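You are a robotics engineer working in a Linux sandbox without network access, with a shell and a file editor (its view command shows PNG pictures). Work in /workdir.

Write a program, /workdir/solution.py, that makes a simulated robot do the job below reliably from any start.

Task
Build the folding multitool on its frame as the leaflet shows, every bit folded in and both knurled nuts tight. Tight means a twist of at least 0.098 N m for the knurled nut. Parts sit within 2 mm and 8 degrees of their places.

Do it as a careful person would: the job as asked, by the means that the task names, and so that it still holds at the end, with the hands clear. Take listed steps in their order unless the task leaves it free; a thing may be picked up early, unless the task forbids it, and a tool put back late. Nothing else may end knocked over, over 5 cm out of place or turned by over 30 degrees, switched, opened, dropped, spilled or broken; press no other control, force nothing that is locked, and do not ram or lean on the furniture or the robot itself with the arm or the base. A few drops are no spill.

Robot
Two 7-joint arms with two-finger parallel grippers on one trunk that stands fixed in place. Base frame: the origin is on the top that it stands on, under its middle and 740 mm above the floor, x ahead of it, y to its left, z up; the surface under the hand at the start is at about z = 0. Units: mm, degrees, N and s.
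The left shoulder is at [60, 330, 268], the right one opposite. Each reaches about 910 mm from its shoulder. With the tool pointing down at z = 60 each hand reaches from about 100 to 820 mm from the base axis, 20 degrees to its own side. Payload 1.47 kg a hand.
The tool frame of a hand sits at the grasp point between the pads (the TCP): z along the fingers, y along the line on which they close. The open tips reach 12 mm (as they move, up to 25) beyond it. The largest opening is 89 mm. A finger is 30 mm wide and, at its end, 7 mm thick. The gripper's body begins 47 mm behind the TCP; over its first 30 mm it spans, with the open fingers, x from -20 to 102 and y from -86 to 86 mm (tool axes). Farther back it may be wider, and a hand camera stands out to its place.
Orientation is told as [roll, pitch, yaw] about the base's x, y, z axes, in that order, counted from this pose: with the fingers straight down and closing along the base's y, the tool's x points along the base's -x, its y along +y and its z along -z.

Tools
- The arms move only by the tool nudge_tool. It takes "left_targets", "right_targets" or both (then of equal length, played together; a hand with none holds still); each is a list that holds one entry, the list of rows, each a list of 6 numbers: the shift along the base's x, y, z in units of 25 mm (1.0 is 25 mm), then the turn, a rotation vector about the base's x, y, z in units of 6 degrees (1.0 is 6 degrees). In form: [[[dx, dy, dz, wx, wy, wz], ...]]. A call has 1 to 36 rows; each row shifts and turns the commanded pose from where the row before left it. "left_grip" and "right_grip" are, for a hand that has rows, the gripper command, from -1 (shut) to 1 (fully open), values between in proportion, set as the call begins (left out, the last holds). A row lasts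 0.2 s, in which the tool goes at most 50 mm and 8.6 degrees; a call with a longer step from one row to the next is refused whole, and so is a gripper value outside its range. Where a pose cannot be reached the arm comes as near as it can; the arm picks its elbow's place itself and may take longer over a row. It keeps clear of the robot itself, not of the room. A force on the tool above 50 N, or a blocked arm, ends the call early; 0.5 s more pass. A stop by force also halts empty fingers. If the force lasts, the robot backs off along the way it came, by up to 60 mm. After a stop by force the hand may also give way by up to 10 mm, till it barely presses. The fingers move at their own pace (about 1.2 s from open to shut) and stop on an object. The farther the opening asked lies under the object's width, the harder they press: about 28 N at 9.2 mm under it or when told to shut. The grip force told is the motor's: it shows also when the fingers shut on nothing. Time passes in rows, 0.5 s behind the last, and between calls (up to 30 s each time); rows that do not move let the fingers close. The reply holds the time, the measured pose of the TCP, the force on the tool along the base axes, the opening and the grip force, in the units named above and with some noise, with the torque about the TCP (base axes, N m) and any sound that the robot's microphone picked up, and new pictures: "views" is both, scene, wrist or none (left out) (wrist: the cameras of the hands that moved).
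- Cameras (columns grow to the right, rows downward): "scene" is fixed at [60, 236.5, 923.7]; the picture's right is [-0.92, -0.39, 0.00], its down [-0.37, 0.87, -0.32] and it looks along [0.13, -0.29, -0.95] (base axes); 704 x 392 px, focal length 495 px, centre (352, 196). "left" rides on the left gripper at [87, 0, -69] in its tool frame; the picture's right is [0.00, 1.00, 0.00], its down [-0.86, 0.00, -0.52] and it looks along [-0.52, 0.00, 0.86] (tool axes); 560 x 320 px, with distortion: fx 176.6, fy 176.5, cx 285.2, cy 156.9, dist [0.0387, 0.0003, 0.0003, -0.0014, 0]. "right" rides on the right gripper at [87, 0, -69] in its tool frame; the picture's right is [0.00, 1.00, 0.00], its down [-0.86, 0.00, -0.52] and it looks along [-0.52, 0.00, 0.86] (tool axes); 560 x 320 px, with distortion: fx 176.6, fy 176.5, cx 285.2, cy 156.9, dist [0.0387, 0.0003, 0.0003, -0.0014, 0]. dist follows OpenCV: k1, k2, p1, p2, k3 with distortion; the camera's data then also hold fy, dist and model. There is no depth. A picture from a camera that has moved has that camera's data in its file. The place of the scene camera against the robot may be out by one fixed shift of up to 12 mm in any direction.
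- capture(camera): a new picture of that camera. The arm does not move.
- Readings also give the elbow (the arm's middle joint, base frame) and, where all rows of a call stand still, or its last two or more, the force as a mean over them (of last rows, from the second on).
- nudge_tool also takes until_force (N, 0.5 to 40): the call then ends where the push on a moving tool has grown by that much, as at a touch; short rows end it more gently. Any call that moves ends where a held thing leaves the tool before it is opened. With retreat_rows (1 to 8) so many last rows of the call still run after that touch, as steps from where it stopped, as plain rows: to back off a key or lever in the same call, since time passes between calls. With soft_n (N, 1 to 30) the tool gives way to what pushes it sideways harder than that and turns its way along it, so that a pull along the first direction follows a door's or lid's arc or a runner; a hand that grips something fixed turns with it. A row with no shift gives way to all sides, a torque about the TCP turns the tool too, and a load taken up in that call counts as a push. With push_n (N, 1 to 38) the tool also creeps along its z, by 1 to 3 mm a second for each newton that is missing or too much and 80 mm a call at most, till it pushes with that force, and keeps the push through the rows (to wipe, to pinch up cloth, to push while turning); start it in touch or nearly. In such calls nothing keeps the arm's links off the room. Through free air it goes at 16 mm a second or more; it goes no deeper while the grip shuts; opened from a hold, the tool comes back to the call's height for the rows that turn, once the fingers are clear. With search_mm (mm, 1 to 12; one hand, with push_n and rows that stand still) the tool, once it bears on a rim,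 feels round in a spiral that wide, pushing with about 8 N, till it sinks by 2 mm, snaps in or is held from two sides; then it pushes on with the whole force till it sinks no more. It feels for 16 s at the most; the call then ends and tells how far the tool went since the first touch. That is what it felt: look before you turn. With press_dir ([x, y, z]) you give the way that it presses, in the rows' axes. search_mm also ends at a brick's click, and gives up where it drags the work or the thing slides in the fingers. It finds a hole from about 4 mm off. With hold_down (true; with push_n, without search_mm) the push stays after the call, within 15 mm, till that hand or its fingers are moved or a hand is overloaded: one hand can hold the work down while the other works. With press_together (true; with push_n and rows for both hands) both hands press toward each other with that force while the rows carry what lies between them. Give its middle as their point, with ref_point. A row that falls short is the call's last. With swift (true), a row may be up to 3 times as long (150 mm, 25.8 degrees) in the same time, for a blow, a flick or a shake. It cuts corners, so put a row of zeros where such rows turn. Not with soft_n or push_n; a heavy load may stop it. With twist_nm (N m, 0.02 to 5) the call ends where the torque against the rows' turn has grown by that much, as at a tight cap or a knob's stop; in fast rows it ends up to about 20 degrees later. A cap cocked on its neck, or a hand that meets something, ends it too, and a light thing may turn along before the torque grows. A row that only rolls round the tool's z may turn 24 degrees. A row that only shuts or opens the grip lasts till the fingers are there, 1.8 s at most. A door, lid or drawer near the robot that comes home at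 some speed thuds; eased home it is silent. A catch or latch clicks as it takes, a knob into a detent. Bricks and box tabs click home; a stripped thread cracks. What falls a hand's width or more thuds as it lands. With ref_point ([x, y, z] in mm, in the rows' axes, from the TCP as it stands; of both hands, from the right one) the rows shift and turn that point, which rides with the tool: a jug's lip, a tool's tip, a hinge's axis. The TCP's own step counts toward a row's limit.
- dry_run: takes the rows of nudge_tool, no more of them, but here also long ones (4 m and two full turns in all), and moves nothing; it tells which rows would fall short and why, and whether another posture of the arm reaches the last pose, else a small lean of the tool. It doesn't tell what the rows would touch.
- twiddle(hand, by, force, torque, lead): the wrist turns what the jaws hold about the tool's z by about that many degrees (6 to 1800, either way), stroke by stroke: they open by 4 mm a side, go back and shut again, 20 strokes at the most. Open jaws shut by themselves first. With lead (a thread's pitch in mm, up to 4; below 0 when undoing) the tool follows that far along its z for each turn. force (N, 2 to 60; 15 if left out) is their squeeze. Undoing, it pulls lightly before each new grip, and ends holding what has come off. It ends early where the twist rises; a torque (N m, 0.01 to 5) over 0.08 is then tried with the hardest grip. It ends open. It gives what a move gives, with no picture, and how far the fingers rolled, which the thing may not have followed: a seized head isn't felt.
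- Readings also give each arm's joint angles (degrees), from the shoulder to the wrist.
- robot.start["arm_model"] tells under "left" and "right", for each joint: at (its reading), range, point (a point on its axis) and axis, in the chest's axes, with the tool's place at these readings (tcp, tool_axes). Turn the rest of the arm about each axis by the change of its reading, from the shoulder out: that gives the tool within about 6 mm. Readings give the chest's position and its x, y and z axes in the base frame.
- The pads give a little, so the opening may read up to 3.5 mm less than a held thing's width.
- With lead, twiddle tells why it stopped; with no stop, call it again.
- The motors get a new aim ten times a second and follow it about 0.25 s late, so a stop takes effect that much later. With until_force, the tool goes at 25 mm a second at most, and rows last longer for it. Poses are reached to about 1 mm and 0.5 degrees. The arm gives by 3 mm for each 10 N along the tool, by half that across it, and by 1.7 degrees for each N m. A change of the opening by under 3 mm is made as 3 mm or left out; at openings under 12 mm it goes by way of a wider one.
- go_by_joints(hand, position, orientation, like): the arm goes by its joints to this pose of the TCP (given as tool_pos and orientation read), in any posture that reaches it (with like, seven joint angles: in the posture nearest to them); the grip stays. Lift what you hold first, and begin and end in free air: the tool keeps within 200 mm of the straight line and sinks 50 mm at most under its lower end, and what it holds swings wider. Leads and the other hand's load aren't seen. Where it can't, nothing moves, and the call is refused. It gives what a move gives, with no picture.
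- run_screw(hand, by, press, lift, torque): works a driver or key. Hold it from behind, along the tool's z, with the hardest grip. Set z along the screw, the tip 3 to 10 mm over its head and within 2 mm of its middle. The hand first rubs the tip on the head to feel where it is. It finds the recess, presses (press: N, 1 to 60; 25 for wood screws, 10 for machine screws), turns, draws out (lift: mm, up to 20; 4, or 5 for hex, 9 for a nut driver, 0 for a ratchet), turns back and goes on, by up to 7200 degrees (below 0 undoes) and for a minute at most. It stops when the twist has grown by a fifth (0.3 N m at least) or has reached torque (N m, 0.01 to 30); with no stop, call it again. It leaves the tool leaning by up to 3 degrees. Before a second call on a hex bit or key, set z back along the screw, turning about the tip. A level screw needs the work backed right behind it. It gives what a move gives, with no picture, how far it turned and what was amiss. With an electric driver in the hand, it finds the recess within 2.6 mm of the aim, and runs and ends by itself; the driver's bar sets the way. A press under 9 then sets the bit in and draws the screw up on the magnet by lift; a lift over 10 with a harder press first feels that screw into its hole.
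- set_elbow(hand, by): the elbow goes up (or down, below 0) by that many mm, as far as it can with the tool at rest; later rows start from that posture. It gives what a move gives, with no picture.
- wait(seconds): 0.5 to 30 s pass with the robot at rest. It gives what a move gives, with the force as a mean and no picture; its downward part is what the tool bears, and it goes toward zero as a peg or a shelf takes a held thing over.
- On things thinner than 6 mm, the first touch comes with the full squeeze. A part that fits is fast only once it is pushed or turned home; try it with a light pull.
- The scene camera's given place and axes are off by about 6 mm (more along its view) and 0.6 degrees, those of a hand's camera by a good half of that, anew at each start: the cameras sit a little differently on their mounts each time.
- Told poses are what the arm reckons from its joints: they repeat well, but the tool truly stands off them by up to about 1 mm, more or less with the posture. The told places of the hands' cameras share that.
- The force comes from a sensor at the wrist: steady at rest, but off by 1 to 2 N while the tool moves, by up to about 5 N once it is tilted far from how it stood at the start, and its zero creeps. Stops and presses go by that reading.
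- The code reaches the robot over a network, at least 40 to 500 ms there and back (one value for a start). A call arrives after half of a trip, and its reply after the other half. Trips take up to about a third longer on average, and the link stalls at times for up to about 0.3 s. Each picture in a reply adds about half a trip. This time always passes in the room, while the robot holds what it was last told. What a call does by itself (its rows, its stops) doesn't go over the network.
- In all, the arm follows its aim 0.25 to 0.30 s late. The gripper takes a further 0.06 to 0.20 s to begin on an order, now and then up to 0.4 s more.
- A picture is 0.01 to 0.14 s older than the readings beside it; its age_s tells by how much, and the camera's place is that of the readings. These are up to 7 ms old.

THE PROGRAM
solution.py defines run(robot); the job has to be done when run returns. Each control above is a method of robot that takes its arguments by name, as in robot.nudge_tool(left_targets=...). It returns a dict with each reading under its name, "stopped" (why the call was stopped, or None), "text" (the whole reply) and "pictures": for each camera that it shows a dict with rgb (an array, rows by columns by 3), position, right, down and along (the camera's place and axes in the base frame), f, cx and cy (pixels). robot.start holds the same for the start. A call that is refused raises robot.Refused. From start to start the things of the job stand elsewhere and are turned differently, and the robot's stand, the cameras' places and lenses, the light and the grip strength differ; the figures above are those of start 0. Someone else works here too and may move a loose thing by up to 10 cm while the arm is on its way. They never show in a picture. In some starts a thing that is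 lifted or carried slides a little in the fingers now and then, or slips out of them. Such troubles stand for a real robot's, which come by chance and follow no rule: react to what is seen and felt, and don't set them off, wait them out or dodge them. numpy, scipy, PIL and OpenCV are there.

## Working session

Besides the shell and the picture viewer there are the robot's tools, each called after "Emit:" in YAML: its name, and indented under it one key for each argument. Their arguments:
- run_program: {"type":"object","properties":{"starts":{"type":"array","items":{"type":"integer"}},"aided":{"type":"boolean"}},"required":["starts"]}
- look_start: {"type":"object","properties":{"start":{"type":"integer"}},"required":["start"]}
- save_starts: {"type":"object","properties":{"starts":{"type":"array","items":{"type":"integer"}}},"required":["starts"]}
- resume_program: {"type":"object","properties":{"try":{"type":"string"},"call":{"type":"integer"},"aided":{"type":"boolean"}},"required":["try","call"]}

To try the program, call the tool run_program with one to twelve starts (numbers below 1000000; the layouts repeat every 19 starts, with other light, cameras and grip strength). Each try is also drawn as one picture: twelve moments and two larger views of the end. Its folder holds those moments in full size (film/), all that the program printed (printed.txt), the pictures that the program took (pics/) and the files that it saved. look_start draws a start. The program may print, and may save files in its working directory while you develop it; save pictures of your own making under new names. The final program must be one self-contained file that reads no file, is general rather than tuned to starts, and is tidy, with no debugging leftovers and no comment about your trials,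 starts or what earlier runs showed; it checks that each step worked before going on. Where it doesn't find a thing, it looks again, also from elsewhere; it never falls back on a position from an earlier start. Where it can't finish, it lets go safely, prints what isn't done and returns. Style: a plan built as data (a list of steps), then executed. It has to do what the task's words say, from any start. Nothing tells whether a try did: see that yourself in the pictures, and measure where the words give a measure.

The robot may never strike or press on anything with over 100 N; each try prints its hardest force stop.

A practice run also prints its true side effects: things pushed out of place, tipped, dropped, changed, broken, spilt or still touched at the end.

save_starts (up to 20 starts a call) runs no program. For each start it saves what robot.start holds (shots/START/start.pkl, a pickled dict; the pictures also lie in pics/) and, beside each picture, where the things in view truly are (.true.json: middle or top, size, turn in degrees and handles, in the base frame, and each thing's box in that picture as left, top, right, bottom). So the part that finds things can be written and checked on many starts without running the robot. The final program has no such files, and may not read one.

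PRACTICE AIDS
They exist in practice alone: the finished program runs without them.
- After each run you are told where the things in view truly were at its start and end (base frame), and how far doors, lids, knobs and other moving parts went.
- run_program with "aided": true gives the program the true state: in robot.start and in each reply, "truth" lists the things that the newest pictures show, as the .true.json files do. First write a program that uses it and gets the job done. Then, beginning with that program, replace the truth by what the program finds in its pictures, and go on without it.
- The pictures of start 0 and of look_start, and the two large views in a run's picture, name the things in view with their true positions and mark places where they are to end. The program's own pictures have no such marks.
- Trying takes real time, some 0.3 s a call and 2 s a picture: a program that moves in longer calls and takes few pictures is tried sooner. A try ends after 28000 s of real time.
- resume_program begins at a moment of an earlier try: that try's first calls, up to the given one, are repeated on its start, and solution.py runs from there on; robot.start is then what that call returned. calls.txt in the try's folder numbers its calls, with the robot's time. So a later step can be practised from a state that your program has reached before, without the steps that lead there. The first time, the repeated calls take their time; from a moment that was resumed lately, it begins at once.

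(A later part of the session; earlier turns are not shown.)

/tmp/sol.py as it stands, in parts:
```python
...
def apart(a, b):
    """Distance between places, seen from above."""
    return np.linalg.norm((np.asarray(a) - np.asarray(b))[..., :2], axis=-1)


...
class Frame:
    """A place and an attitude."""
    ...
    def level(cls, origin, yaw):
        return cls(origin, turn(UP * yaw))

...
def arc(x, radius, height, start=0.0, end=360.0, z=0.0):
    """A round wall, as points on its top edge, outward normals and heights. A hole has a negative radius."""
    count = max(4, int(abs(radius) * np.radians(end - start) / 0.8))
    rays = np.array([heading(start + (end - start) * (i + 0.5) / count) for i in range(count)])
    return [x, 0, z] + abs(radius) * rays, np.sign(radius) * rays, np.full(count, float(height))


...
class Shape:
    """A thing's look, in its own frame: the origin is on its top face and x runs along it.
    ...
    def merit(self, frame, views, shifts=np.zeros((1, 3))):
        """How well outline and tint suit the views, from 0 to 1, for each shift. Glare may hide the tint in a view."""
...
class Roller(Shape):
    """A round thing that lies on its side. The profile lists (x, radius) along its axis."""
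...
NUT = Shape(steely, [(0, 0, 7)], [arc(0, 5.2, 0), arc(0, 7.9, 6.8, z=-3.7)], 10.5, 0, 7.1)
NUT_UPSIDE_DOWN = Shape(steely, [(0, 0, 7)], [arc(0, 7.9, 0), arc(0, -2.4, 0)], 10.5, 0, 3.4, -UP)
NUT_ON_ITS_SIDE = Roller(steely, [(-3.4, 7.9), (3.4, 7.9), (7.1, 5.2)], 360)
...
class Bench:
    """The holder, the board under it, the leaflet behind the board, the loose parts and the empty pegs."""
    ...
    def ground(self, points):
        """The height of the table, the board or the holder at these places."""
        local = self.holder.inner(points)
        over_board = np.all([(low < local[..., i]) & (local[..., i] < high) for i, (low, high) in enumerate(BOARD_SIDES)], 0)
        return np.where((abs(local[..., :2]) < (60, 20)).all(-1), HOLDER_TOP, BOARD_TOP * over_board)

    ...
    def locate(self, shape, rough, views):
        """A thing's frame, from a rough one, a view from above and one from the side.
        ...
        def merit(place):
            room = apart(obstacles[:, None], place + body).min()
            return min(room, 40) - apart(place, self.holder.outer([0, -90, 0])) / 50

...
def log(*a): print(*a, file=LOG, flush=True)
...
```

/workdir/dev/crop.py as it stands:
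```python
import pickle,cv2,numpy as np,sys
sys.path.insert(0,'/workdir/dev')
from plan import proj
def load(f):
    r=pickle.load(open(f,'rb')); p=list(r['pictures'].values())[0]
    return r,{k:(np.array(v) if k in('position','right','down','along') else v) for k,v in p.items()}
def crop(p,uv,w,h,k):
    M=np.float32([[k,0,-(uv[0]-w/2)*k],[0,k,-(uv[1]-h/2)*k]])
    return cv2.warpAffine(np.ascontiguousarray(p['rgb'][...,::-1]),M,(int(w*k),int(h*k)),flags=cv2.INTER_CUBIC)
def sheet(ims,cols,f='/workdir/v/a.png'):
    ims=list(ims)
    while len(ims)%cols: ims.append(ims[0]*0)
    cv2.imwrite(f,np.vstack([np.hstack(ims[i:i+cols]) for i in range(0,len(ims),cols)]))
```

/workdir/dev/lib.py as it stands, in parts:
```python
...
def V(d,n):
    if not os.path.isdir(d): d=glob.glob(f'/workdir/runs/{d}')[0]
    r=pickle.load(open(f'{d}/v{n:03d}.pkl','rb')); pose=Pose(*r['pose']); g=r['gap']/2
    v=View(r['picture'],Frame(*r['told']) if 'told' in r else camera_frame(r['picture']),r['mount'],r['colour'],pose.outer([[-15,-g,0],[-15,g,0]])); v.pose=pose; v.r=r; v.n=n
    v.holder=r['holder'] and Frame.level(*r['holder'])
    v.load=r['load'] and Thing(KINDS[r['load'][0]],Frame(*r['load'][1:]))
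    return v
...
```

```bash
cd /workdir && awk '/GRASP left \[ 121.91/{f=1} f' runs/028_start9/log.txt | grep -v NOREACH | head -24 | sed -E 's/ M \[[^]]*\]//; s/ +/ /g' | cut -c1-170; echo; awk '/GRASP right \[ 171.88/{f=1} f' runs/028_start15/log.txt | grep -v NOREACH | head -16 | sed -E 's/ M \[[^]]*\]//; s/ +/ /g' | cut -c1-170; python3 - <<'E'
import pickle
s=pickle.load(open('/workdir/shots/0/start.pkl','rb'))
for j in s['arm_model']['right']['joints'] if 'joints' in s['arm_model']['right'] else s['arm_model']['right']: print(j)
E
```

```text
GRASP left [ 121.91 -187.7 7.14] 105 lean 25 gap 27 cost 18.9 False
 l t162 [299.7 0.3 83. ] 105.2 [-24. -6.4] F [-0.9, -0.5, 1.3] g 26.7 0.0 E [81, 347, 564] J [80, -12, -27, 160, 28, 8, -49] 
 l t165 [ 120.9 -180.2 82.1] 105.2 [-24.2 -6.5] F [-0.6, -0.4, 0.8] g 26.7 0.1 E [73, 241, 552] J [82, 7, 0, 141, -22, 7, 28] 
 l t166 [ 121.2 -180.2 76.6] 105.3 [-24.2 -6.5] F [-0.6, -0.7, 1.1] g 26.7 0.0 E [74, 237, 550] J [82, 8, -1, 141, -23, 6, 29] 
 l t169 [ 120.9 -179.2 23.6] 105.2 [-24.2 -6.5] F [-0.9, -0.7, 0.9] g 26.7 0.1 E [67, 191, 531] J [92, 18, -13, 140, -33, -3, 39] 
 l t170 [ 121.3 -182.3 18.3] 105.2 [-24.2 -6.5] F [-0.8, -0.6, 1.0] g 26.7 0.1 E [66, 185, 528] J [92, 19, -14, 140, -33, -4, 39] 
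 l t173 [ 121.3 -182. 18. ] 105.2 [-24.2 -6.5] F [-0.7, -0.5, 0.9] g 26.7 0.1 E [66, 185, 528] J [92, 19, -14, 140, -33, -4, 39] 
 l t175 [ 120.8 -182.6 18. ] 105.3 [-24.2 -6.5] F [-1.1, -0.5, 1.1] g 26.7 0.0 E [66, 185, 528] J [93, 19, -14, 139, -33, -4, 39] 
 l t178 [ 122.2 -187. 6.6] 105.3 [-24.2 -6.5] F [-0.9, -0.7, 0.9] g 26.7 0.1 E [64, 172, 521] J [93, 22, -15, 138, -33, -5, 40] 
 l t179 [ 122.1 -188. 6.8] 105.2 [-23.8 -6.7] F [-0.5, -0.7, 1.8] g 15.5 27.8 E [64, 173, 521] J [93, 22, -14, 138, -33, -4, 40] 
 l t181 [ 121.8 -187.6 9.7] 105.1 [-23.8 -6.6] F [-0.8, -0.6, 0.8] g 15.5 27.8 E [65, 175, 522] J [93, 21, -14, 138, -33, -4, 39] 
 l t182 [ 122.2 -187.1 15.3] 105.1 [-23.8 -6.6] F [-1.0, -0.6, 1.1] g 15.5 28.1 E [67, 180, 525] J [92, 20, -12, 138, -33, -3, 39] 
 l t184 [ 122.1 -187.4 79.8] 105.1 [-23.9 -6.7] F [-0.9, -0.5, 0.7] g 15.5 27.7 E [75, 234, 549] J [81, 9, 1, 139, -24, 8, 29] 
 l t184 [ 122. -187.4 79.5] 105.1 [-23.9 -6.7] F [-0.8, -0.5, 0.7] g 15.5 28.0 E [75, 234, 549] J [81, 9, 1, 139, -24, 8, 29] 
 l t185 [ 122. -187.5 79.6] 105.1 [-23.9 -6.7] F [-0.8, -0.6, 0.9] g 15.5 27.8 E [75, 234, 549] J [81, 9, 1, 139, -24, 8, 29] 
TROUBLE there is no room to lay the nut down
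== recover there is no room to lay the nut down
 l t206 [ 122. -187.5 79.6] 105.1 [-23.9 -6.7] F [-0.5, -0.4, 0.9] g 15.5 27.8 E [75, 234, 549] J [81, 9, 1, 139, -24, 8, 29] 
 l t207 [ 122. -187.5 79.6] 105.1 [-23.9 -6.7] F [-0.8, -0.6, 0.7] g 15.5 28.0 E [75, 234, 549] J [81, 9, 1, 139, -24, 8, 29] 
 l t208 [ 122. -187.5 79.6] 105.1 [-23.9 -6.7] F [-0.8, -0.5, 1.0] g 15.5 27.5 E [75, 234, 549] J [81, 9, 1, 139, -24, 8, 29] 
 l t209 [ 122. -187.5 79.6] 105.1 [-23.9 -6.7] F [-0.7, -0.8, 0.7] g 15.5 27.7 E [75, 234, 549] J [81, 9, 1, 139, -24, 8, 29] 
 l t210 [ 122. -187.5 79.6] 105.1 [-23.9 -6.7] F [-0.7, -0.7, 1.2] g 15.5 27.9 E [75, 234, 549] J [81, 9, 1, 139, -24, 8, 29] 
 l t211 [ 122. -187.5 79.6] 105.1 [-23.9 -6.7] F [-0.8, -0.5, 1.1] g 15.5 27.8 E [75, 234, 549] J [81, 9, 1, 139, -24, 8, 29] 
TROUBLE there is no room to lay the nut down

GRASP right [ 171.88 -323.7 10.44] -30 lean 40 gap 27 cost 19.9 False
 r t285 [ 269.7 -365.6 130.4] -85.0 [ 9.5 16.5] F [0.6, 0.0, -0.4] g 27.1 0.1 E [-52, -384, 539] J [14, -33, -28, 155, -8, 73, -99] 
 r t288 [ 180.3 -328.6 85.8] -30.2 [20.3 34.4] F [0.9, -0.3, 0.1] g 27.1 0.0 E [-17, -415, 543] J [28, -28, -48, 161, -7, 78, -155] 
 r t289 [ 180.7 -328.6 85.8] -30.3 [20.4 34.3] F [0.5, -0.4, -0.3] g 27.1 0.2 E [1, -356, 559] J [5, -21, -24, 161, 2, 77, -165] 
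 r t290 [ 180.4 -328.9 75.9] -29.7 [20. 34.5] F [0.7, -0.1, -0.3] g 27.1 0.0 E [11, -356, 560] J [6, -19, -24, 162, 2, 75, -166] 
 r t293 [ 181.5 -330.3 24.3] -29.9 [19.9 34.8] F [0.8, -0.1, -0.4] g 27.1 0.0 E [77, -350, 565] J [8, -6, -25, 163, 7, 63, -171] 
 r t294 [ 179. -328.3 20.1] -29.9 [19.9 34.8] F [0.8, 0.0, -0.1] g 27.1 0.0 E [80, -349, 564] J [8, -6, -25, 163, 7, 62, -172] 
 r t296 [ 179.3 -328. 19.1] -29.9 [19.9 34.8] F [0.5, 0.3, -0.4] g 27.1 0.1 E [82, -349, 564] J [8, -6, -25, 163, 7, 61, -172] 
 r t298 [ 179.4 -326.8 19.7] -30.4 [20.2 34.7] F [0.7, -0.5, -0.7] g 27.1 0.1 E [80, -350, 564] J [8, -6, -25, 163, 8, 61, -171] 
 r t300 [ 179.2 -327.8 19.8] -30.2 [20. 34.2] F [0.9, -0.1, -0.4] g 27.1 0.0 E [76, -350, 565] J [8, -7, -25, 164, 7, 61, -172] 
 r t302 [ 178.8 -326.7 20.1] -29.8 [19.8 34.9] F [0.7, -0.3, -0.3] g 27.1 0.1 E [79, -349, 564] J [8, -6, -25, 163, 7, 62, -172] 
 r t305 [ 171.7 -323.4 10.6] -29.9 [19.9 34.8] F [0.9, -0.3, -0.1] g 27.1 0.1 E [86, -348, 564] J [8, -5, -24, 165, 8, 59, -172] 
 r t307 [ 171.8 -323.4 10.6] -29.9 [19.9 34.8] F [1.1, -0.2, -0.2] g 15.6 27.7 E [86, -348, 564] J [8, -5, -24, 165, 8, 59, -172] 
 r t308 [ 171.8 -323.4 14.4] -29.8 [19.8 34.9] F [0.6, -0.5, -0.3] g 15.6 28.3 E [80, -349, 564] J [8, -6, -25, 165, 8, 60, -172] 
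 r t309 [ 172.2 -323.5 20.2] -29.9 [19.9 34.8] F [0.7, -0.4, -0.6] g 15.6 28.1 E [72, -350, 565] J [8, -8, -24, 165, 7, 61, -171] 
 r t311 [ 171.5 -323.4 86.9] -29.9 [19.9 34.8] F [0.8, -0.4, -0.3] g 15.1 27.8 E [-10, -357, 556] J [5, -23, -23, 163, 2, 78, -164] 
at
range
point
axis
slides
tcp
tool_axes
```

```bash
cd /workdir && cat > dev/t_nut.py <<'E'
from lib import *
import re
from multiprocessing import Pool
def cases():
    out=[]
    for d in sorted(glob.glob('/workdir/runs/0[2-9]*')):
        if not os.path.exists(d+'/log.txt') or d[14:17]<'020': continue
        for l in open(d+'/log.txt'):
            m=re.match(r'MEAS nut \d True \S+ \[([^]]*)\].*\[(\d+), (\d+)\] TRUE \[([^]]*)\] y\S+ t(\d+)',l)
            if m:
                T=np.array([float(x) for x in m.group(4).split(',')]); P=np.array([float(x) for x in m.group(1).split()])
                if apart(T,P)<6: out.append((d,int(m.group(2)),int(m.group(3)),T,int(m.group(5))))
    return out
def models(L,r,H=10.5):
    return (Shape(steely, [(0, 0, 7)], [arc(0, 5.2, 0), arc(0, 7.9, L, z=L-H)], H, 0, 7.1), NUT_UPSIDE_DOWN,
            Roller(steely, [(-L/2, 7.9), (L/2, 7.9), (H-L/2, r)], 360))
def job(c):
    d,a,b,T,t=c; vs=[V(d,a),V(d,b)]; B=Bench(); B.holder=vs[0].holder; out=[]
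    for M in MODELS:
        r=[]
        for s in M:
            f=B.locate(s,Frame.level(T+[1,-1,5],0),vs); r.append('%.2f'%s.merit(f,vs)[0])
        k={0:0,180:1}.get(t,2)
        if k==2: r.append('z%.1f'%(f.origin[2]-B.ground(f.origin)))
        out.append(' '.join(r))
    return '%s %d t%d: '%(d[14:],a,t)+' | '.join(out)
MODELS=[(NUT,NUT_UPSIDE_DOWN,NUT_ON_ITS_SIDE),models(8.2,5.2),models(9,5.2),models(9.6,5.2,11)]
if __name__=='__main__':
    C=cases(); side=[c for c in C if 45<c[4]<135]; up=[c for c in C if c[4]<5][::7]; down=[c for c in C if c[4]>170][::4]
    for r in Pool(2).map(job,side+up+down): print(r)
E
time python3 dev/t_nut.py
```

```text
023_start4 65 t90: 0.58 0.52 0.61 z15.8 | 0.57 0.52 0.60 z15.8 | 0.55 0.52 0.64 z15.8 | 0.55 0.52 0.68 z15.8
023_start4 67 t90: 0.59 0.61 0.63 z15.8 | 0.62 0.61 0.67 z12.6 | 0.62 0.61 0.64 z15.8 | 0.64 0.61 0.70 z15.8
028_start4 29 t90: 0.57 0.50 0.64 z15.8 | 0.57 0.50 0.59 z15.8 | 0.58 0.50 0.61 z15.8 | 0.59 0.50 0.58 z15.8
028_start4 31 t90: 0.60 0.62 0.71 z13.5 | 0.65 0.62 0.70 z13.5 | 0.65 0.62 0.61 z15.8 | 0.64 0.62 0.60 z15.8
028_start4 42 t90: 0.46 0.34 0.64 z15.8 | 0.47 0.34 0.62 z15.8 | 0.47 0.34 0.62 z15.8 | 0.49 0.34 0.60 z15.8
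028_start4 44 t90: 0.67 0.65 0.66 z11.6 | 0.67 0.65 0.53 z15.8 | 0.67 0.65 0.59 z15.8 | 0.67 0.65 0.58 z15.8
028_start6 30 t90: 0.57 0.42 0.68 z15.8 | 0.55 0.42 0.60 z15.8 | 0.56 0.42 0.63 z15.8 | 0.57 0.42 0.64 z15.8
028_start6 32 t90: 0.54 0.61 0.70 z11.9 | 0.55 0.61 0.70 z11.9 | 0.56 0.61 0.70 z11.9 | 0.54 0.61 0.60 z15.8
028_start6 38 t90: 0.47 0.48 0.64 z15.8 | 0.48 0.48 0.61 z15.8 | 0.49 0.48 0.59 z15.8 | 0.51 0.48 0.56 z15.8
028_start6 40 t90: 0.67 0.67 0.64 z15.8 | 0.68 0.67 0.64 z11.2 | 0.68 0.67 0.59 z15.8 | 0.68 0.67 0.58 z15.8
023_start3 68 t0: 0.80 0.77 0.76 | 0.81 0.77 0.74 | 0.81 0.77 0.73 | 0.80 0.77 0.73
025_start3 4 t0: 0.83 0.74 0.58 | 0.83 0.74 0.62 | 0.82 0.74 0.61 | 0.81 0.74 0.59
026_start14 67 t0: 0.84 0.76 0.66 | 0.85 0.76 0.63 | 0.84 0.76 0.64 | 0.83 0.76 0.62
027_start11 65 t0: 0.84 0.73 0.68 | 0.84 0.73 0.68 | 0.83 0.73 0.62 | 0.83 0.73 0.65
027_start16 91 t0: 0.85 0.72 0.65 | 0.85 0.72 0.69 | 0.84 0.72 0.62 | 0.83 0.72 0.69
027_start18 70 t0: 0.85 0.73 0.66 | 0.85 0.73 0.69 | 0.85 0.73 0.63 | 0.84 0.73 0.63
027_start9 68 t0: 0.83 0.72 0.61 | 0.84 0.72 0.60 | 0.83 0.72 0.63 | 0.82 0.72 0.63
028_start11 40 t0: 0.91 0.63 0.65 | 0.91 0.63 0.47 | 0.91 0.63 0.63 | 0.91 0.63 0.49
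028_start15 27 t0: 0.88 0.79 0.70 | 0.81 0.79 0.67 | 0.82 0.79 0.62 | 0.83 0.79 0.69
028_start3 26 t0: 0.84 0.71 0.66 | 0.84 0.71 0.64 | 0.83 0.71 0.63 | 0.82 0.71 0.56
023_start4 61 t180: 0.73 0.88 0.73 | 0.74 0.88 0.72 | 0.74 0.88 0.68 | 0.75 0.88 0.69
028_start4 25 t180: 0.72 0.90 0.73 | 0.73 0.90 0.70 | 0.73 0.90 0.68 | 0.74 0.90 0.60
028_start6 34 t180: 0.66 0.89 0.65 | 0.67 0.89 0.63 | 0.68 0.89 0.62 | 0.69 0.89 0.63
real	0m35.570s
user	1m7.440s
sys	0m0.471s
```

```bash
cd /workdir && wc -l src/*.py && cat src/10_base.py src/20_view.py src/30_shape.py
```

```text
   91 src/10_base.py
  137 src/20_view.py
  225 src/30_shape.py
  232 src/40_arm.py
  182 src/50_bench.py
  487 src/60_job.py
   57 src/70_plan.py
 1411 total
from collections import namedtuple
from functools import cached_property
from itertools import product

import cv2
import numpy as np
from numpy.lib.stride_tricks import sliding_window_view
from scipy.optimize import least_squares
from scipy.spatial.transform import Rotation

# Lengths are in mm, angles in degrees, places in the robot's base frame.
UP = np.array([0.0, 0.0, 1.0])


# ---------------------------------------------------------------- geometry

def turn(vector):
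    return Rotation.from_rotvec(np.array(vector, float), degrees=True).as_matrix()


def rotvec(matrix):
    return Rotation.from_matrix(matrix).as_rotvec(degrees=True)


def wrap(angle, period=360.0):
    return (angle + period / 2) % period - period / 2


def heading(yaw):
    return np.array([np.cos(np.radians(yaw)), np.sin(np.radians(yaw)), 0.0])


def bearing(vector):
    return float(np.degrees(np.arctan2(vector[1], vector[0])))


def apart(a, b):
    """Distance between places, seen from above."""
    return np.linalg.norm((np.asarray(a) - np.asarray(b))[..., :2], axis=-1)


def lifted(place, z):
    return np.array([place[0], place[1], z], float)


def lattice(xs, ys):
    return np.stack(np.meshgrid(xs, ys, [0.0], indexing='ij'), -1)[:, :, 0]


def disc(radius, step):
    span = step * np.arange(-(radius // step), radius // step + 1)
    points = lattice(span, span).reshape(-1, 3)
    return points[apart(points, 0) <= radius + step / 2]


class Frame:
    """A place and an attitude."""

    def __init__(self, origin, axes):
        self.origin, self.axes = np.array(origin, float), axes

    @classmethod
    def level(cls, origin, yaw):
        return cls(origin, turn(UP * yaw))

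    @property
    def yaw(self):
        return bearing(self.axes[:, 0])

    @property
    def tilt(self):
        return float(np.degrees(np.arccos(np.clip(self.axes[2, 2], -1, 1))))

    def outer(self, points):
        return self.origin + np.asarray(points, float) @ self.axes.T

    def inner(self, points):
        return (np.asarray(points, float) - self.origin) @ self.axes

    def moved(self, by):
        """Shifted by by[:3] and turned by by[3:], both in the frame's own axes."""
        return Frame(self.outer(by[:3]), self.axes @ turn(by[3:]))

    def turned(self, angle):
        return self.moved([0, 0, 0, 0, 0, angle])

    def carrying(self, other):
        return Frame(self.outer(other.origin), self.axes @ other.axes)

    def seeing(self, other):
        return Frame(self.inner(other.origin), self.axes.T @ other.axes)


# ---------------------------------------------------------------- pictures

BOARD_COLOUR = np.array([96, 110, 100], np.float32)


def sample(image, pixels, method=cv2.INTER_LINEAR):
    pixels = np.asarray(pixels, np.float32)
    grid = pixels if pixels.ndim == 3 else pixels[None]
    values = cv2.remap(image, grid[..., 0], grid[..., 1], method)
    return values if pixels.ndim == 3 else values[0]


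def camera_frame(picture):
    axes = np.array([picture[key] for key in ('right', 'down', 'along')], float).T
    return Frame(picture['position'], Rotation.from_matrix(axes).as_matrix())


class View:
    """One picture with the camera that took it. The mount corrects the camera's told place."""

    def __init__(self, picture, told, mount, board_colour=None, finger_corners=None):
        self.rgb = np.asarray(picture['rgb'], np.float32)
        self.told, self.camera = told, told.moved(mount)
        self.focal = np.array([picture['f'], picture.get('fy', picture['f'])])
        self.centre = np.array([picture['cx'], picture['cy']])
        self.lens = np.zeros(5) if picture.get('dist') is None else picture['dist']
        self.fingers = None if finger_corners is None else self.project(finger_corners)
        self.board_colour = self.greenest_colour() if board_colour is None else board_colour
        smooth = cv2.GaussianBlur(self.rgb, (0, 0), 0.6)
        self.du = cv2.Scharr(smooth, -1, 1, 0) / 32
        self.dv = cv2.Scharr(smooth, -1, 0, 1) / 32
        uu, vv, uv = ((a * b).sum(2) for a, b in ((self.du, self.du), (self.dv, self.dv), (self.du, self.dv)))
        grain = np.sqrt(np.percentile(uu + vv, 40)) + 0.7
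        self.sway = np.dstack([uu - vv, 2 * uv]) / (uu + vv + (2.5 * grain) ** 2)[..., None]
        self.tints = {}

    def greenest_colour(self):
        """The colour of the green board, as this camera renders it."""
        pixels = self.project(lattice(np.arange(80, 460, 4), np.arange(-350, 350, 4)).reshape(-1, 3))
        colours = sample(cv2.blur(self.rgb, (5, 5)), pixels[self.shows(pixels)]) + 1
        warmth = np.log(colours[:, 0] / colours[:, 1])
        return np.median(colours[warmth <= np.percentile(warmth, 10) + 0.1], 0)

    @cached_property
    def hsv(self):
        balanced = cv2.GaussianBlur(self.rgb, (0, 0), 0.7) * (BOARD_COLOUR / self.board_colour)
        return cv2.split(cv2.cvtColor(balanced.astype(np.float32), cv2.COLOR_RGB2HSV))

    @cached_property
    def contrast(self):
        """How much brighter each pixel is than its surroundings, in blue, where board and table are alike."""
        blue = self.rgb[..., 2]
        return np.log((cv2.GaussianBlur(blue, (0, 0), 0.7) + 5) / (cv2.medianBlur(blue.astype(np.uint8), 61) + 5.0))

    def tinted(self, tint):
        if tint not in self.tints:
            self.tints[tint] = tint(self).astype(np.float32)
        return self.tints[tint]

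    def project(self, points):
        local = self.camera.inner(points)
        depth = np.maximum(local[..., 2], 1.0)
        x, y = local[..., 0] / depth, local[..., 1] / depth
        k1, k2, p1, p2, k3 = self.lens
        r = np.minimum(x * x + y * y, 9.0)
        gain = 1 + r * (k1 + r * (k2 + r * k3))
        bent = np.stack([x * gain + 2 * p1 * x * y + p2 * (r + 2 * x * x),
                         y * gain + 2 * p2 * x * y + p1 * (r + 2 * y * y)], -1)
        return np.where((local[..., 2:] > 1) & (r[..., None] < 4), self.centre + self.focal * bent, -999.0)

    def shows(self, pixels):
        """Which pixels lie in the picture and are not covered by the fingers."""
        shown = ((pixels > 3) & (pixels < np.array(self.rgb.shape[1::-1]) - 4)).all(-1)
        if self.fingers is not None:
            u, v = pixels[..., 0], pixels[..., 1]
            between = (u > self.fingers[:, 0].min() + 2) & (u < self.fingers[:, 0].max() - 2) & (v < 280)
            shown &= between | (v < self.fingers[:, 1].min() - 3)
        return shown

    def edges(self, points, tangents):
        """Pixels and normals of edge points."""
        pixels = self.project(points)
        along = self.project(points + 0.1 * tangents) - pixels
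        along /= np.maximum(np.linalg.norm(along, axis=-1, keepdims=True), 1e-9)
        return pixels, along[..., ::-1] * [1, -1]

    def agreement(self, pixels, normals):
        """Per edge point: 1 where the picture has an edge that runs the same way, about 0 in clutter."""
        sway = sample(self.sway, pixels)
        return sway[..., 0] * (normals[..., 0] ** 2 - normals[..., 1] ** 2) + sway[..., 1] * 2 * normals.prod(-1)

    def mean(self, values, pixels):
        """The mean over the pixels that are shown; less, if most of them are not."""
        shown = self.shows(pixels)
        return (values * shown).sum(-1) / np.maximum(shown.sum(-1), 0.5 * shown.shape[-1])

    def snap(self, pixels, normals, reach):
        """The picture's edges next to edge points, and the trust in each."""
        steps = np.arange(-reach - 0.5, reach + 0.6, 0.25)
        line = pixels[:, None] + steps[:, None] * normals[:, None]
        du, dv = (sample(image, line, cv2.INTER_CUBIC) for image in (self.du, self.dv))
        slope = np.linalg.norm(du * normals[:, None, :1] + dv * normals[:, None, 1:], axis=2)
        before, middle, after = slope[:, :-4], slope[:, 2:-2], slope[:, 4:]
        crest = (middle >= slope[:, 1:-3]) & (middle >= slope[:, 3:-1])
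        merit = crest * middle * np.exp(-(steps[2:-2] / reach) ** 2)
        best = np.arange(len(pixels)), merit.argmax(1)
        bend = np.minimum(before[best] - 2 * middle[best] + after[best], -1e-6)
        offset = steps[2:-2][best[1]] + np.clip(0.25 * (before[best] - after[best]) / bend, -0.3, 0.3)
        found = pixels + offset[:, None] * normals
        trust = (merit[best] > 0) * self.shows(pixels) * np.clip(self.agreement(found, normals), 0, 1)
        return found, trust


def ramp(values, low, high):
    return np.clip((values - low) / (high - low), 0, 1)


def coloured(hue, spread, saturation):
    def tint(view):
        return np.exp(-(wrap(view.hsv[0] - hue) / spread) ** 4) * ramp(view.hsv[1], saturation - 0.08, saturation + 0.08)
    return tint


def wooden(view):
    """The holder's wood, with the slot in which the frame lies filled in."""
    return cv2.morphologyEx(coloured(35, 28, 0.22)(view).astype(np.float32), cv2.MORPH_CLOSE, np.ones((19, 19)))


def steely(view):
    return ramp(view.contrast, 0.08, 0.4) * ramp(view.hsv[1], 0.32, 0.2)


def blackish(view):
    greenish = ramp(abs(wrap(view.hsv[0] - 140)), 70, 40) * ramp(view.hsv[1], 0.05, 0.12)
    return ramp(view.contrast, 0.0, -0.35) * ramp(view.hsv[1], 0.35, 0.22) * (1 - 0.7 * greenish)


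# ---------------------------------------------------------------- what the things look like

def arc(x, radius, height, start=0.0, end=360.0, z=0.0):
    """A round wall, as points on its top edge, outward normals and heights. A hole has a negative radius."""
    count = max(4, int(abs(radius) * np.radians(end - start) / 0.8))
    rays = np.array([heading(start + (end - start) * (i + 0.5) / count) for i in range(count)])
    return [x, 0, z] + abs(radius) * rays, np.sign(radius) * rays, np.full(count, float(height))


def wall(a, b, height, z=0.0, spacing=1.0):
    """A straight wall whose outside is on the right on the way from a to b."""
    a, b = lifted(a, z), lifted(b, z)
    count = max(2, int(apart(a, b) / spacing))
    points = a + np.outer((np.arange(count) + 0.5) / count, b - a)
    return points, np.tile(np.cross(b - a, UP) / apart(a, b), (count, 1)), np.full(count, float(height))


def flanks(start, end, half, height, z=0.0, spacing=1.0):
    return wall((start, -half), (end, -half), height, z, spacing), wall((end, half), (start, half), height, z, spacing)


class Shape:
    """A thing's look, in its own frame: the origin is on its top face and x runs along it.

    The strokes (from x, to x, half width) cover the patch that has its tint; the walls make its outline.
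    The period is the turn after which it looks the same, 0 if it is round. The waist, where it is gripped,
    lies that far under the top, and up is the way that has to point up when it is fitted.
    """

    def __init__(self, tint, strokes, walls, thick, period, waist=None, up=UP):
        self.tint, self.strokes, self.thick, self.period = tint, strokes, thick, period
        self.waist, self.up = waist or thick / 2, np.array(up, float)
        self.points, self.normals, self.heights = (np.concatenate(column) for column in zip(*walls))
        self.extent = max(max(-a, b) + half for a, b, half in strokes) + 8
        self.cell = max(1.5, self.extent / 25)
        self.cells = int(self.extent / self.cell)
        points = disc(self.extent, 1.5 * self.cell)
        inside, *sides = self.stencil(points)
        self.inside, self.around = points[inside], points[np.any(sides, 0)]

    def stencil(self, points):
        """Which points lie on the tinted patch, and which just beyond each of its ends and sides."""
        x, y = points[..., 0], points[..., 1]
        beyond = np.min([np.hypot(x - x.clip(a, b), y) - half for a, b, half in self.strokes], 0)
        band = (beyond > 3) & (beyond < 8)
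        past = x - x.clip(self.strokes[0][0], self.strokes[-1][1])
        return beyond < 0, *(band & side for side in (past > abs(y), -past > abs(y), y >= abs(past), -y >= abs(past)))

    def contour(self, frame, view):
        """Points and tangents of the outline in a view: of a wall that faces the camera, its foot."""
        facing = ((frame.inner(view.camera.origin) - self.points) * self.normals).sum(1) > 0
        points = self.points - np.outer(facing * self.heights, UP)
        return frame.outer(points), np.cross(UP, self.normals) @ frame.axes.T

    def merit(self, frame, views, shifts=np.zeros((1, 3))):
        """How well outline and tint suit the views, from 0 to 1, for each shift. Glare may hide the tint in a view."""
        outlines, tints = [], []
        for view in views:
            points, tangents = self.contour(frame, view)
            pixels, normals = view.edges(points + shifts[:, None], tangents)
            outlines.append(view.mean(view.agreement(pixels, normals), pixels))
            patches = (view.project(frame.outer(patch) + shifts[:, None]) for patch in (self.inside, self.around))
            inside, around = (view.mean(sample(view.tinted(self.tint), pixels), pixels) for pixels in patches)
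            tints.append(inside - around)
        return (2 * np.mean(outlines, 0) + np.max(tints, 0)) / 3

    def search(self, frames, shifts, views):
        """The best of all frames, each with each shift."""
        merits = np.array([self.merit(frame, views, shifts) for frame in frames])
        frame, shift = np.unravel_index(merits.argmax(), merits.shape)
        return Frame(frames[frame].origin + shifts[shift], frames[frame].axes)

    def fit(self, frame, views, free=(0, 1, 5)):
        """The frame, changed in the free ones of its three shifts and three turns, that suits the edges best."""
        free = list(free)
        local = [(view, frame.inner(points), tangents @ frame.axes)
                 for view in views for points, tangents in [self.contour(frame, view)]]

        def placed(values):
            by = np.zeros(6)
            by[free] = values
            return frame.moved(by)

        def contours(values):
            trial = placed(values)
            return [(view, trial.outer(points), tangents @ trial.axes.T) for view, points, tangents in local]

        return placed(adjust(contours, np.zeros(len(free)), np.array([3, 3, 3, 10, 10, 10.0])[free]))

    @cached_property
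    def templates(self):
        """The stencil on a grid, for every tenth degree of yaw: the yaws and weights (yaw, region, cell)."""
        near = self.cell * np.arange(-self.cells, self.cells + 1)
        yaws = np.arange(0, max(self.period, 1), 10)
        masks = np.float32([self.stencil(lattice(near, near).reshape(-1, 3) @ turn(UP * yaw)) for yaw in yaws])
        return yaws, masks / masks.sum(2, keepdims=True)

    def spot(self, view, centre, reach, allowed=None):
        """The places round the centre, at its height, where the tint has this shape: (score, frame), best first."""
        span = np.arange(-reach - self.extent, reach + self.extent, self.cell)
        grid = centre + lattice(span, span)
        pixels = view.project(grid)
        valid = view.shows(pixels)
        if allowed:
            valid[valid] = allowed(grid[valid])
        plan = sample(view.tinted(self.tint), pixels) * valid
        size = self.strokes[0][2] / self.cell
        blobs = cv2.GaussianBlur(plan, (0, 0), 0.7 * size) - cv2.GaussianBlur(plan, (0, 0), 1.8 * size)
        blobs *= apart(grid, centre) < reach
        at = np.nonzero(blobs > max(0.03, np.sort(blobs, None)[-4000:][0]))
        yaws, weights = self.templates
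        window = (2 * self.cells + 1,) * 2
        inside, around = (sliding_window_view(np.pad(image, self.cells), window)[at].reshape(-1, weights.shape[2])
                          for image in (plan, plan + np.float32(0.3) * ~valid))
        scores = inside @ weights[:, 0].T - np.max([around @ weights[:, side].T for side in range(1, 5)], 0)
        places, best, spots = grid[at], scores.max(1), []
        while len(spots) < 8 and best.max(initial=0) > 0.15:
            i = best.argmax()
            spots.append((float(best[i]), Frame.level(places[i], yaws[scores[i].argmax()])))
            best[apart(places, places[i]) < 11] = 0
        return spots


class Roller(Shape):
    """A round thing that lies on its side. The profile lists (x, radius) along its axis."""

    def __init__(self, tint, profile, period):
        self.profile = np.array(profile, float)
        (start, radius), end = profile[0], profile[-1][0]
        walls = [*flanks(start, end, radius, radius, -radius), *flanks(start, end, 0.1, 0)]
        super().__init__(tint, [((start + end) / 2,) * 2 + (0.8 * radius,)], walls, 2 * radius, period, up=(1, 0, 0))

    def contour(self, frame, view):
        eye = frame.inner(view.camera.origin) + self.waist * UP
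        toward, axis = eye * [0, 1, 1] / np.linalg.norm(eye[1:]), np.array([1.0, 0.0, 0.0])
        across = np.cross(axis, toward)
        points, tangents = [], []
        for (x, radius), outward in ((self.profile[0], -1), (self.profile[-1], 1)):
            facing = outward * (eye[0] - x) > 0
            for angle in np.radians(np.arange(-84, 270 if facing else 90, 12)):
                points.append(x * axis + radius * (np.cos(angle) * toward + np.sin(angle) * across))
                tangents.append(np.cos(angle) * across - np.sin(angle) * toward)
        for a, b, side in ((a, b, side) for a, b in zip(self.profile, self.profile[1:]) for side in (-1, 1)):
            for x, radius in np.linspace(a, b, int(2 * (b[0] - a[0])))[1:-1]:
                points.append(x * axis + side * radius * across)
                tangents.append((b[0] - a[0]) * axis + side * (b[1] - a[1]) * across)
        return frame.outer(np.array(points) - self.waist * UP), np.array(tangents) @ frame.axes.T


def adjust(contours, start, spread, reaches=(2.0, 1.5, 1.0, 1.0)):
    """Fit parameters so that contours(parameters), a list of (view, points, tangents), lie on the pictures' edges."""
    values = np.array(start, float)
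    for reach in reaches:
        marks = []
        for view, points, tangents in contours(values):
            pixels, normals = view.edges(points, tangents)
            marks.append((normals, *view.snap(pixels, normals, reach)))

        def misses(trial):
            parts = [((view.project(points) - found) * normals).sum(1).clip(-9, 9) * trust
                     for (view, points, _), (normals, found, trust) in zip(contours(trial), marks)]
            return np.concatenate(parts + [0.3 * (trial - start) / spread])

        values = least_squares(misses, values, loss='soft_l1', f_scale=0.2 * reach, max_nfev=8).x
    return values


def bit_shape(tint):
    walls = [arc(0, 6.9, 5, 35, 325), arc(0, -2.7, 0), *flanks(8, 21, 3.3, 5), wall((22, -3), (22, 3), 0),
             *flanks(25, 59, 1.7, 0, -2.5, 2)]
    return Shape(tint, [(0, 0, 7), (0, 19, 3.3)], walls, 5.0, 360)


BOARD_TOP, PEG_TOP, HOLDER_TOP, POST_TOP = 9.0, 21.0, 29.0, 65.0
POST_OFFSET = 37.0
BEVEL = 1.4  # the holder's outline shows this far under its top
BOARD_SIDES = (-280.0, 280.0), (-160.0, 110.0)  # in the holder's frame: x to the left, y toward the robot

HOLDER = Shape(wooden, [(-42, 42, 20)],
               [*flanks(-58.4, 58.4, 19.85, 0, -BEVEL, 2), wall((59.9, -18.3), (59.9, 18.3), 0, -BEVEL),
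                wall((-59.9, 18.3), (-59.9, -18.3), 0, -BEVEL)], 20.0, 180)
POST = Shape(steely, [(0, 0, 2)], [arc(0, 1.6, 0), arc(0, 2.5, 0, z=-0.9)], 36.0, 0)
BITS = {'blue': bit_shape(coloured(221, 25, 0.35)), 'green': bit_shape(coloured(135, 28, 0.38)),
        'red': bit_shape(coloured(0, 12, 0.4)), 'purple': bit_shape(coloured(277, 25, 0.28)),
        'orange': bit_shape(coloured(21, 9, 0.58))}
SPACER = Shape(coloured(42, 11, 0.5), [(0, 0, 6)], [arc(0, 6, 5), arc(0, -2.7, 0)], 5.0, 0)
PLATE = Shape(blackish, [(-37, 37, 8)],
              [*flanks(-37, 37, 7.6, 3, spacing=2), arc(37, 7.6, 3, -90, 90), arc(-37, 7.6, 3, 90, 270),
               arc(37, -2.7, 0), arc(-37, -2.7, 0)], 4.0, 180)
NUT = Shape(steely, [(0, 0, 7)], [arc(0, 5.2, 0), arc(0, 7.9, 6.8, z=-3.7)], 10.5, 0, 7.1)
NUT_UPSIDE_DOWN = Shape(steely, [(0, 0, 7)], [arc(0, 7.9, 0), arc(0, -2.4, 0)], 10.5, 0, 3.4, -UP)
NUT_ON_ITS_SIDE = Roller(steely, [(-3.4, 7.9), (3.4, 7.9), (7.1, 5.2)], 360)
SPACER_ON_ITS_SIDE = Roller(SPACER.tint, [(-2.5, 6), (2.5, 6)], 180)


def calibrate(views, holder):
    """The correction of a hand camera's told place, and the holder's frame, from several views of the holder."""
    corners = lattice((-50, 50), (-20, 20)).reshape(-1, 3)
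    seen = []
    for view in views:
        shifts = np.concatenate([disc(15, 1.5) + UP * rise for rise in (-12, -6, 0, 6, 12)])
        frame = HOLDER.fit(HOLDER.search([holder], shifts, [view]), [view], (0, 1, 2, 5))
        seen.append(view.project(frame.outer(corners)))
    spread = np.array([3, 3, 3, 0.5, 0.5, 0.5, 20, 20, 20])

    def placed(values):
        for view in views:
            view.camera = view.told.moved(values[:6])
        return holder.moved([*values[6:8], 0, 0, 0, values[8]])

    def misses(values):
        points = placed(values).outer(corners)
        parts = [(view.project(points) - pixels).ravel() for view, pixels in zip(views, seen)]
        return np.concatenate(parts + [0.3 * values / spread])

    def contours(values):
        frame = placed(values)
        return [(view, *HOLDER.contour(frame, view)) for view in views]

    values = least_squares(misses, np.zeros(9), loss='soft_l1').x
    values = least_squares(misses, values, loss='cauchy').x
    values = adjust(contours, values, 10 * spread, (1.5, 1.0, 1.0))
    return values[:6], placed(values)
```

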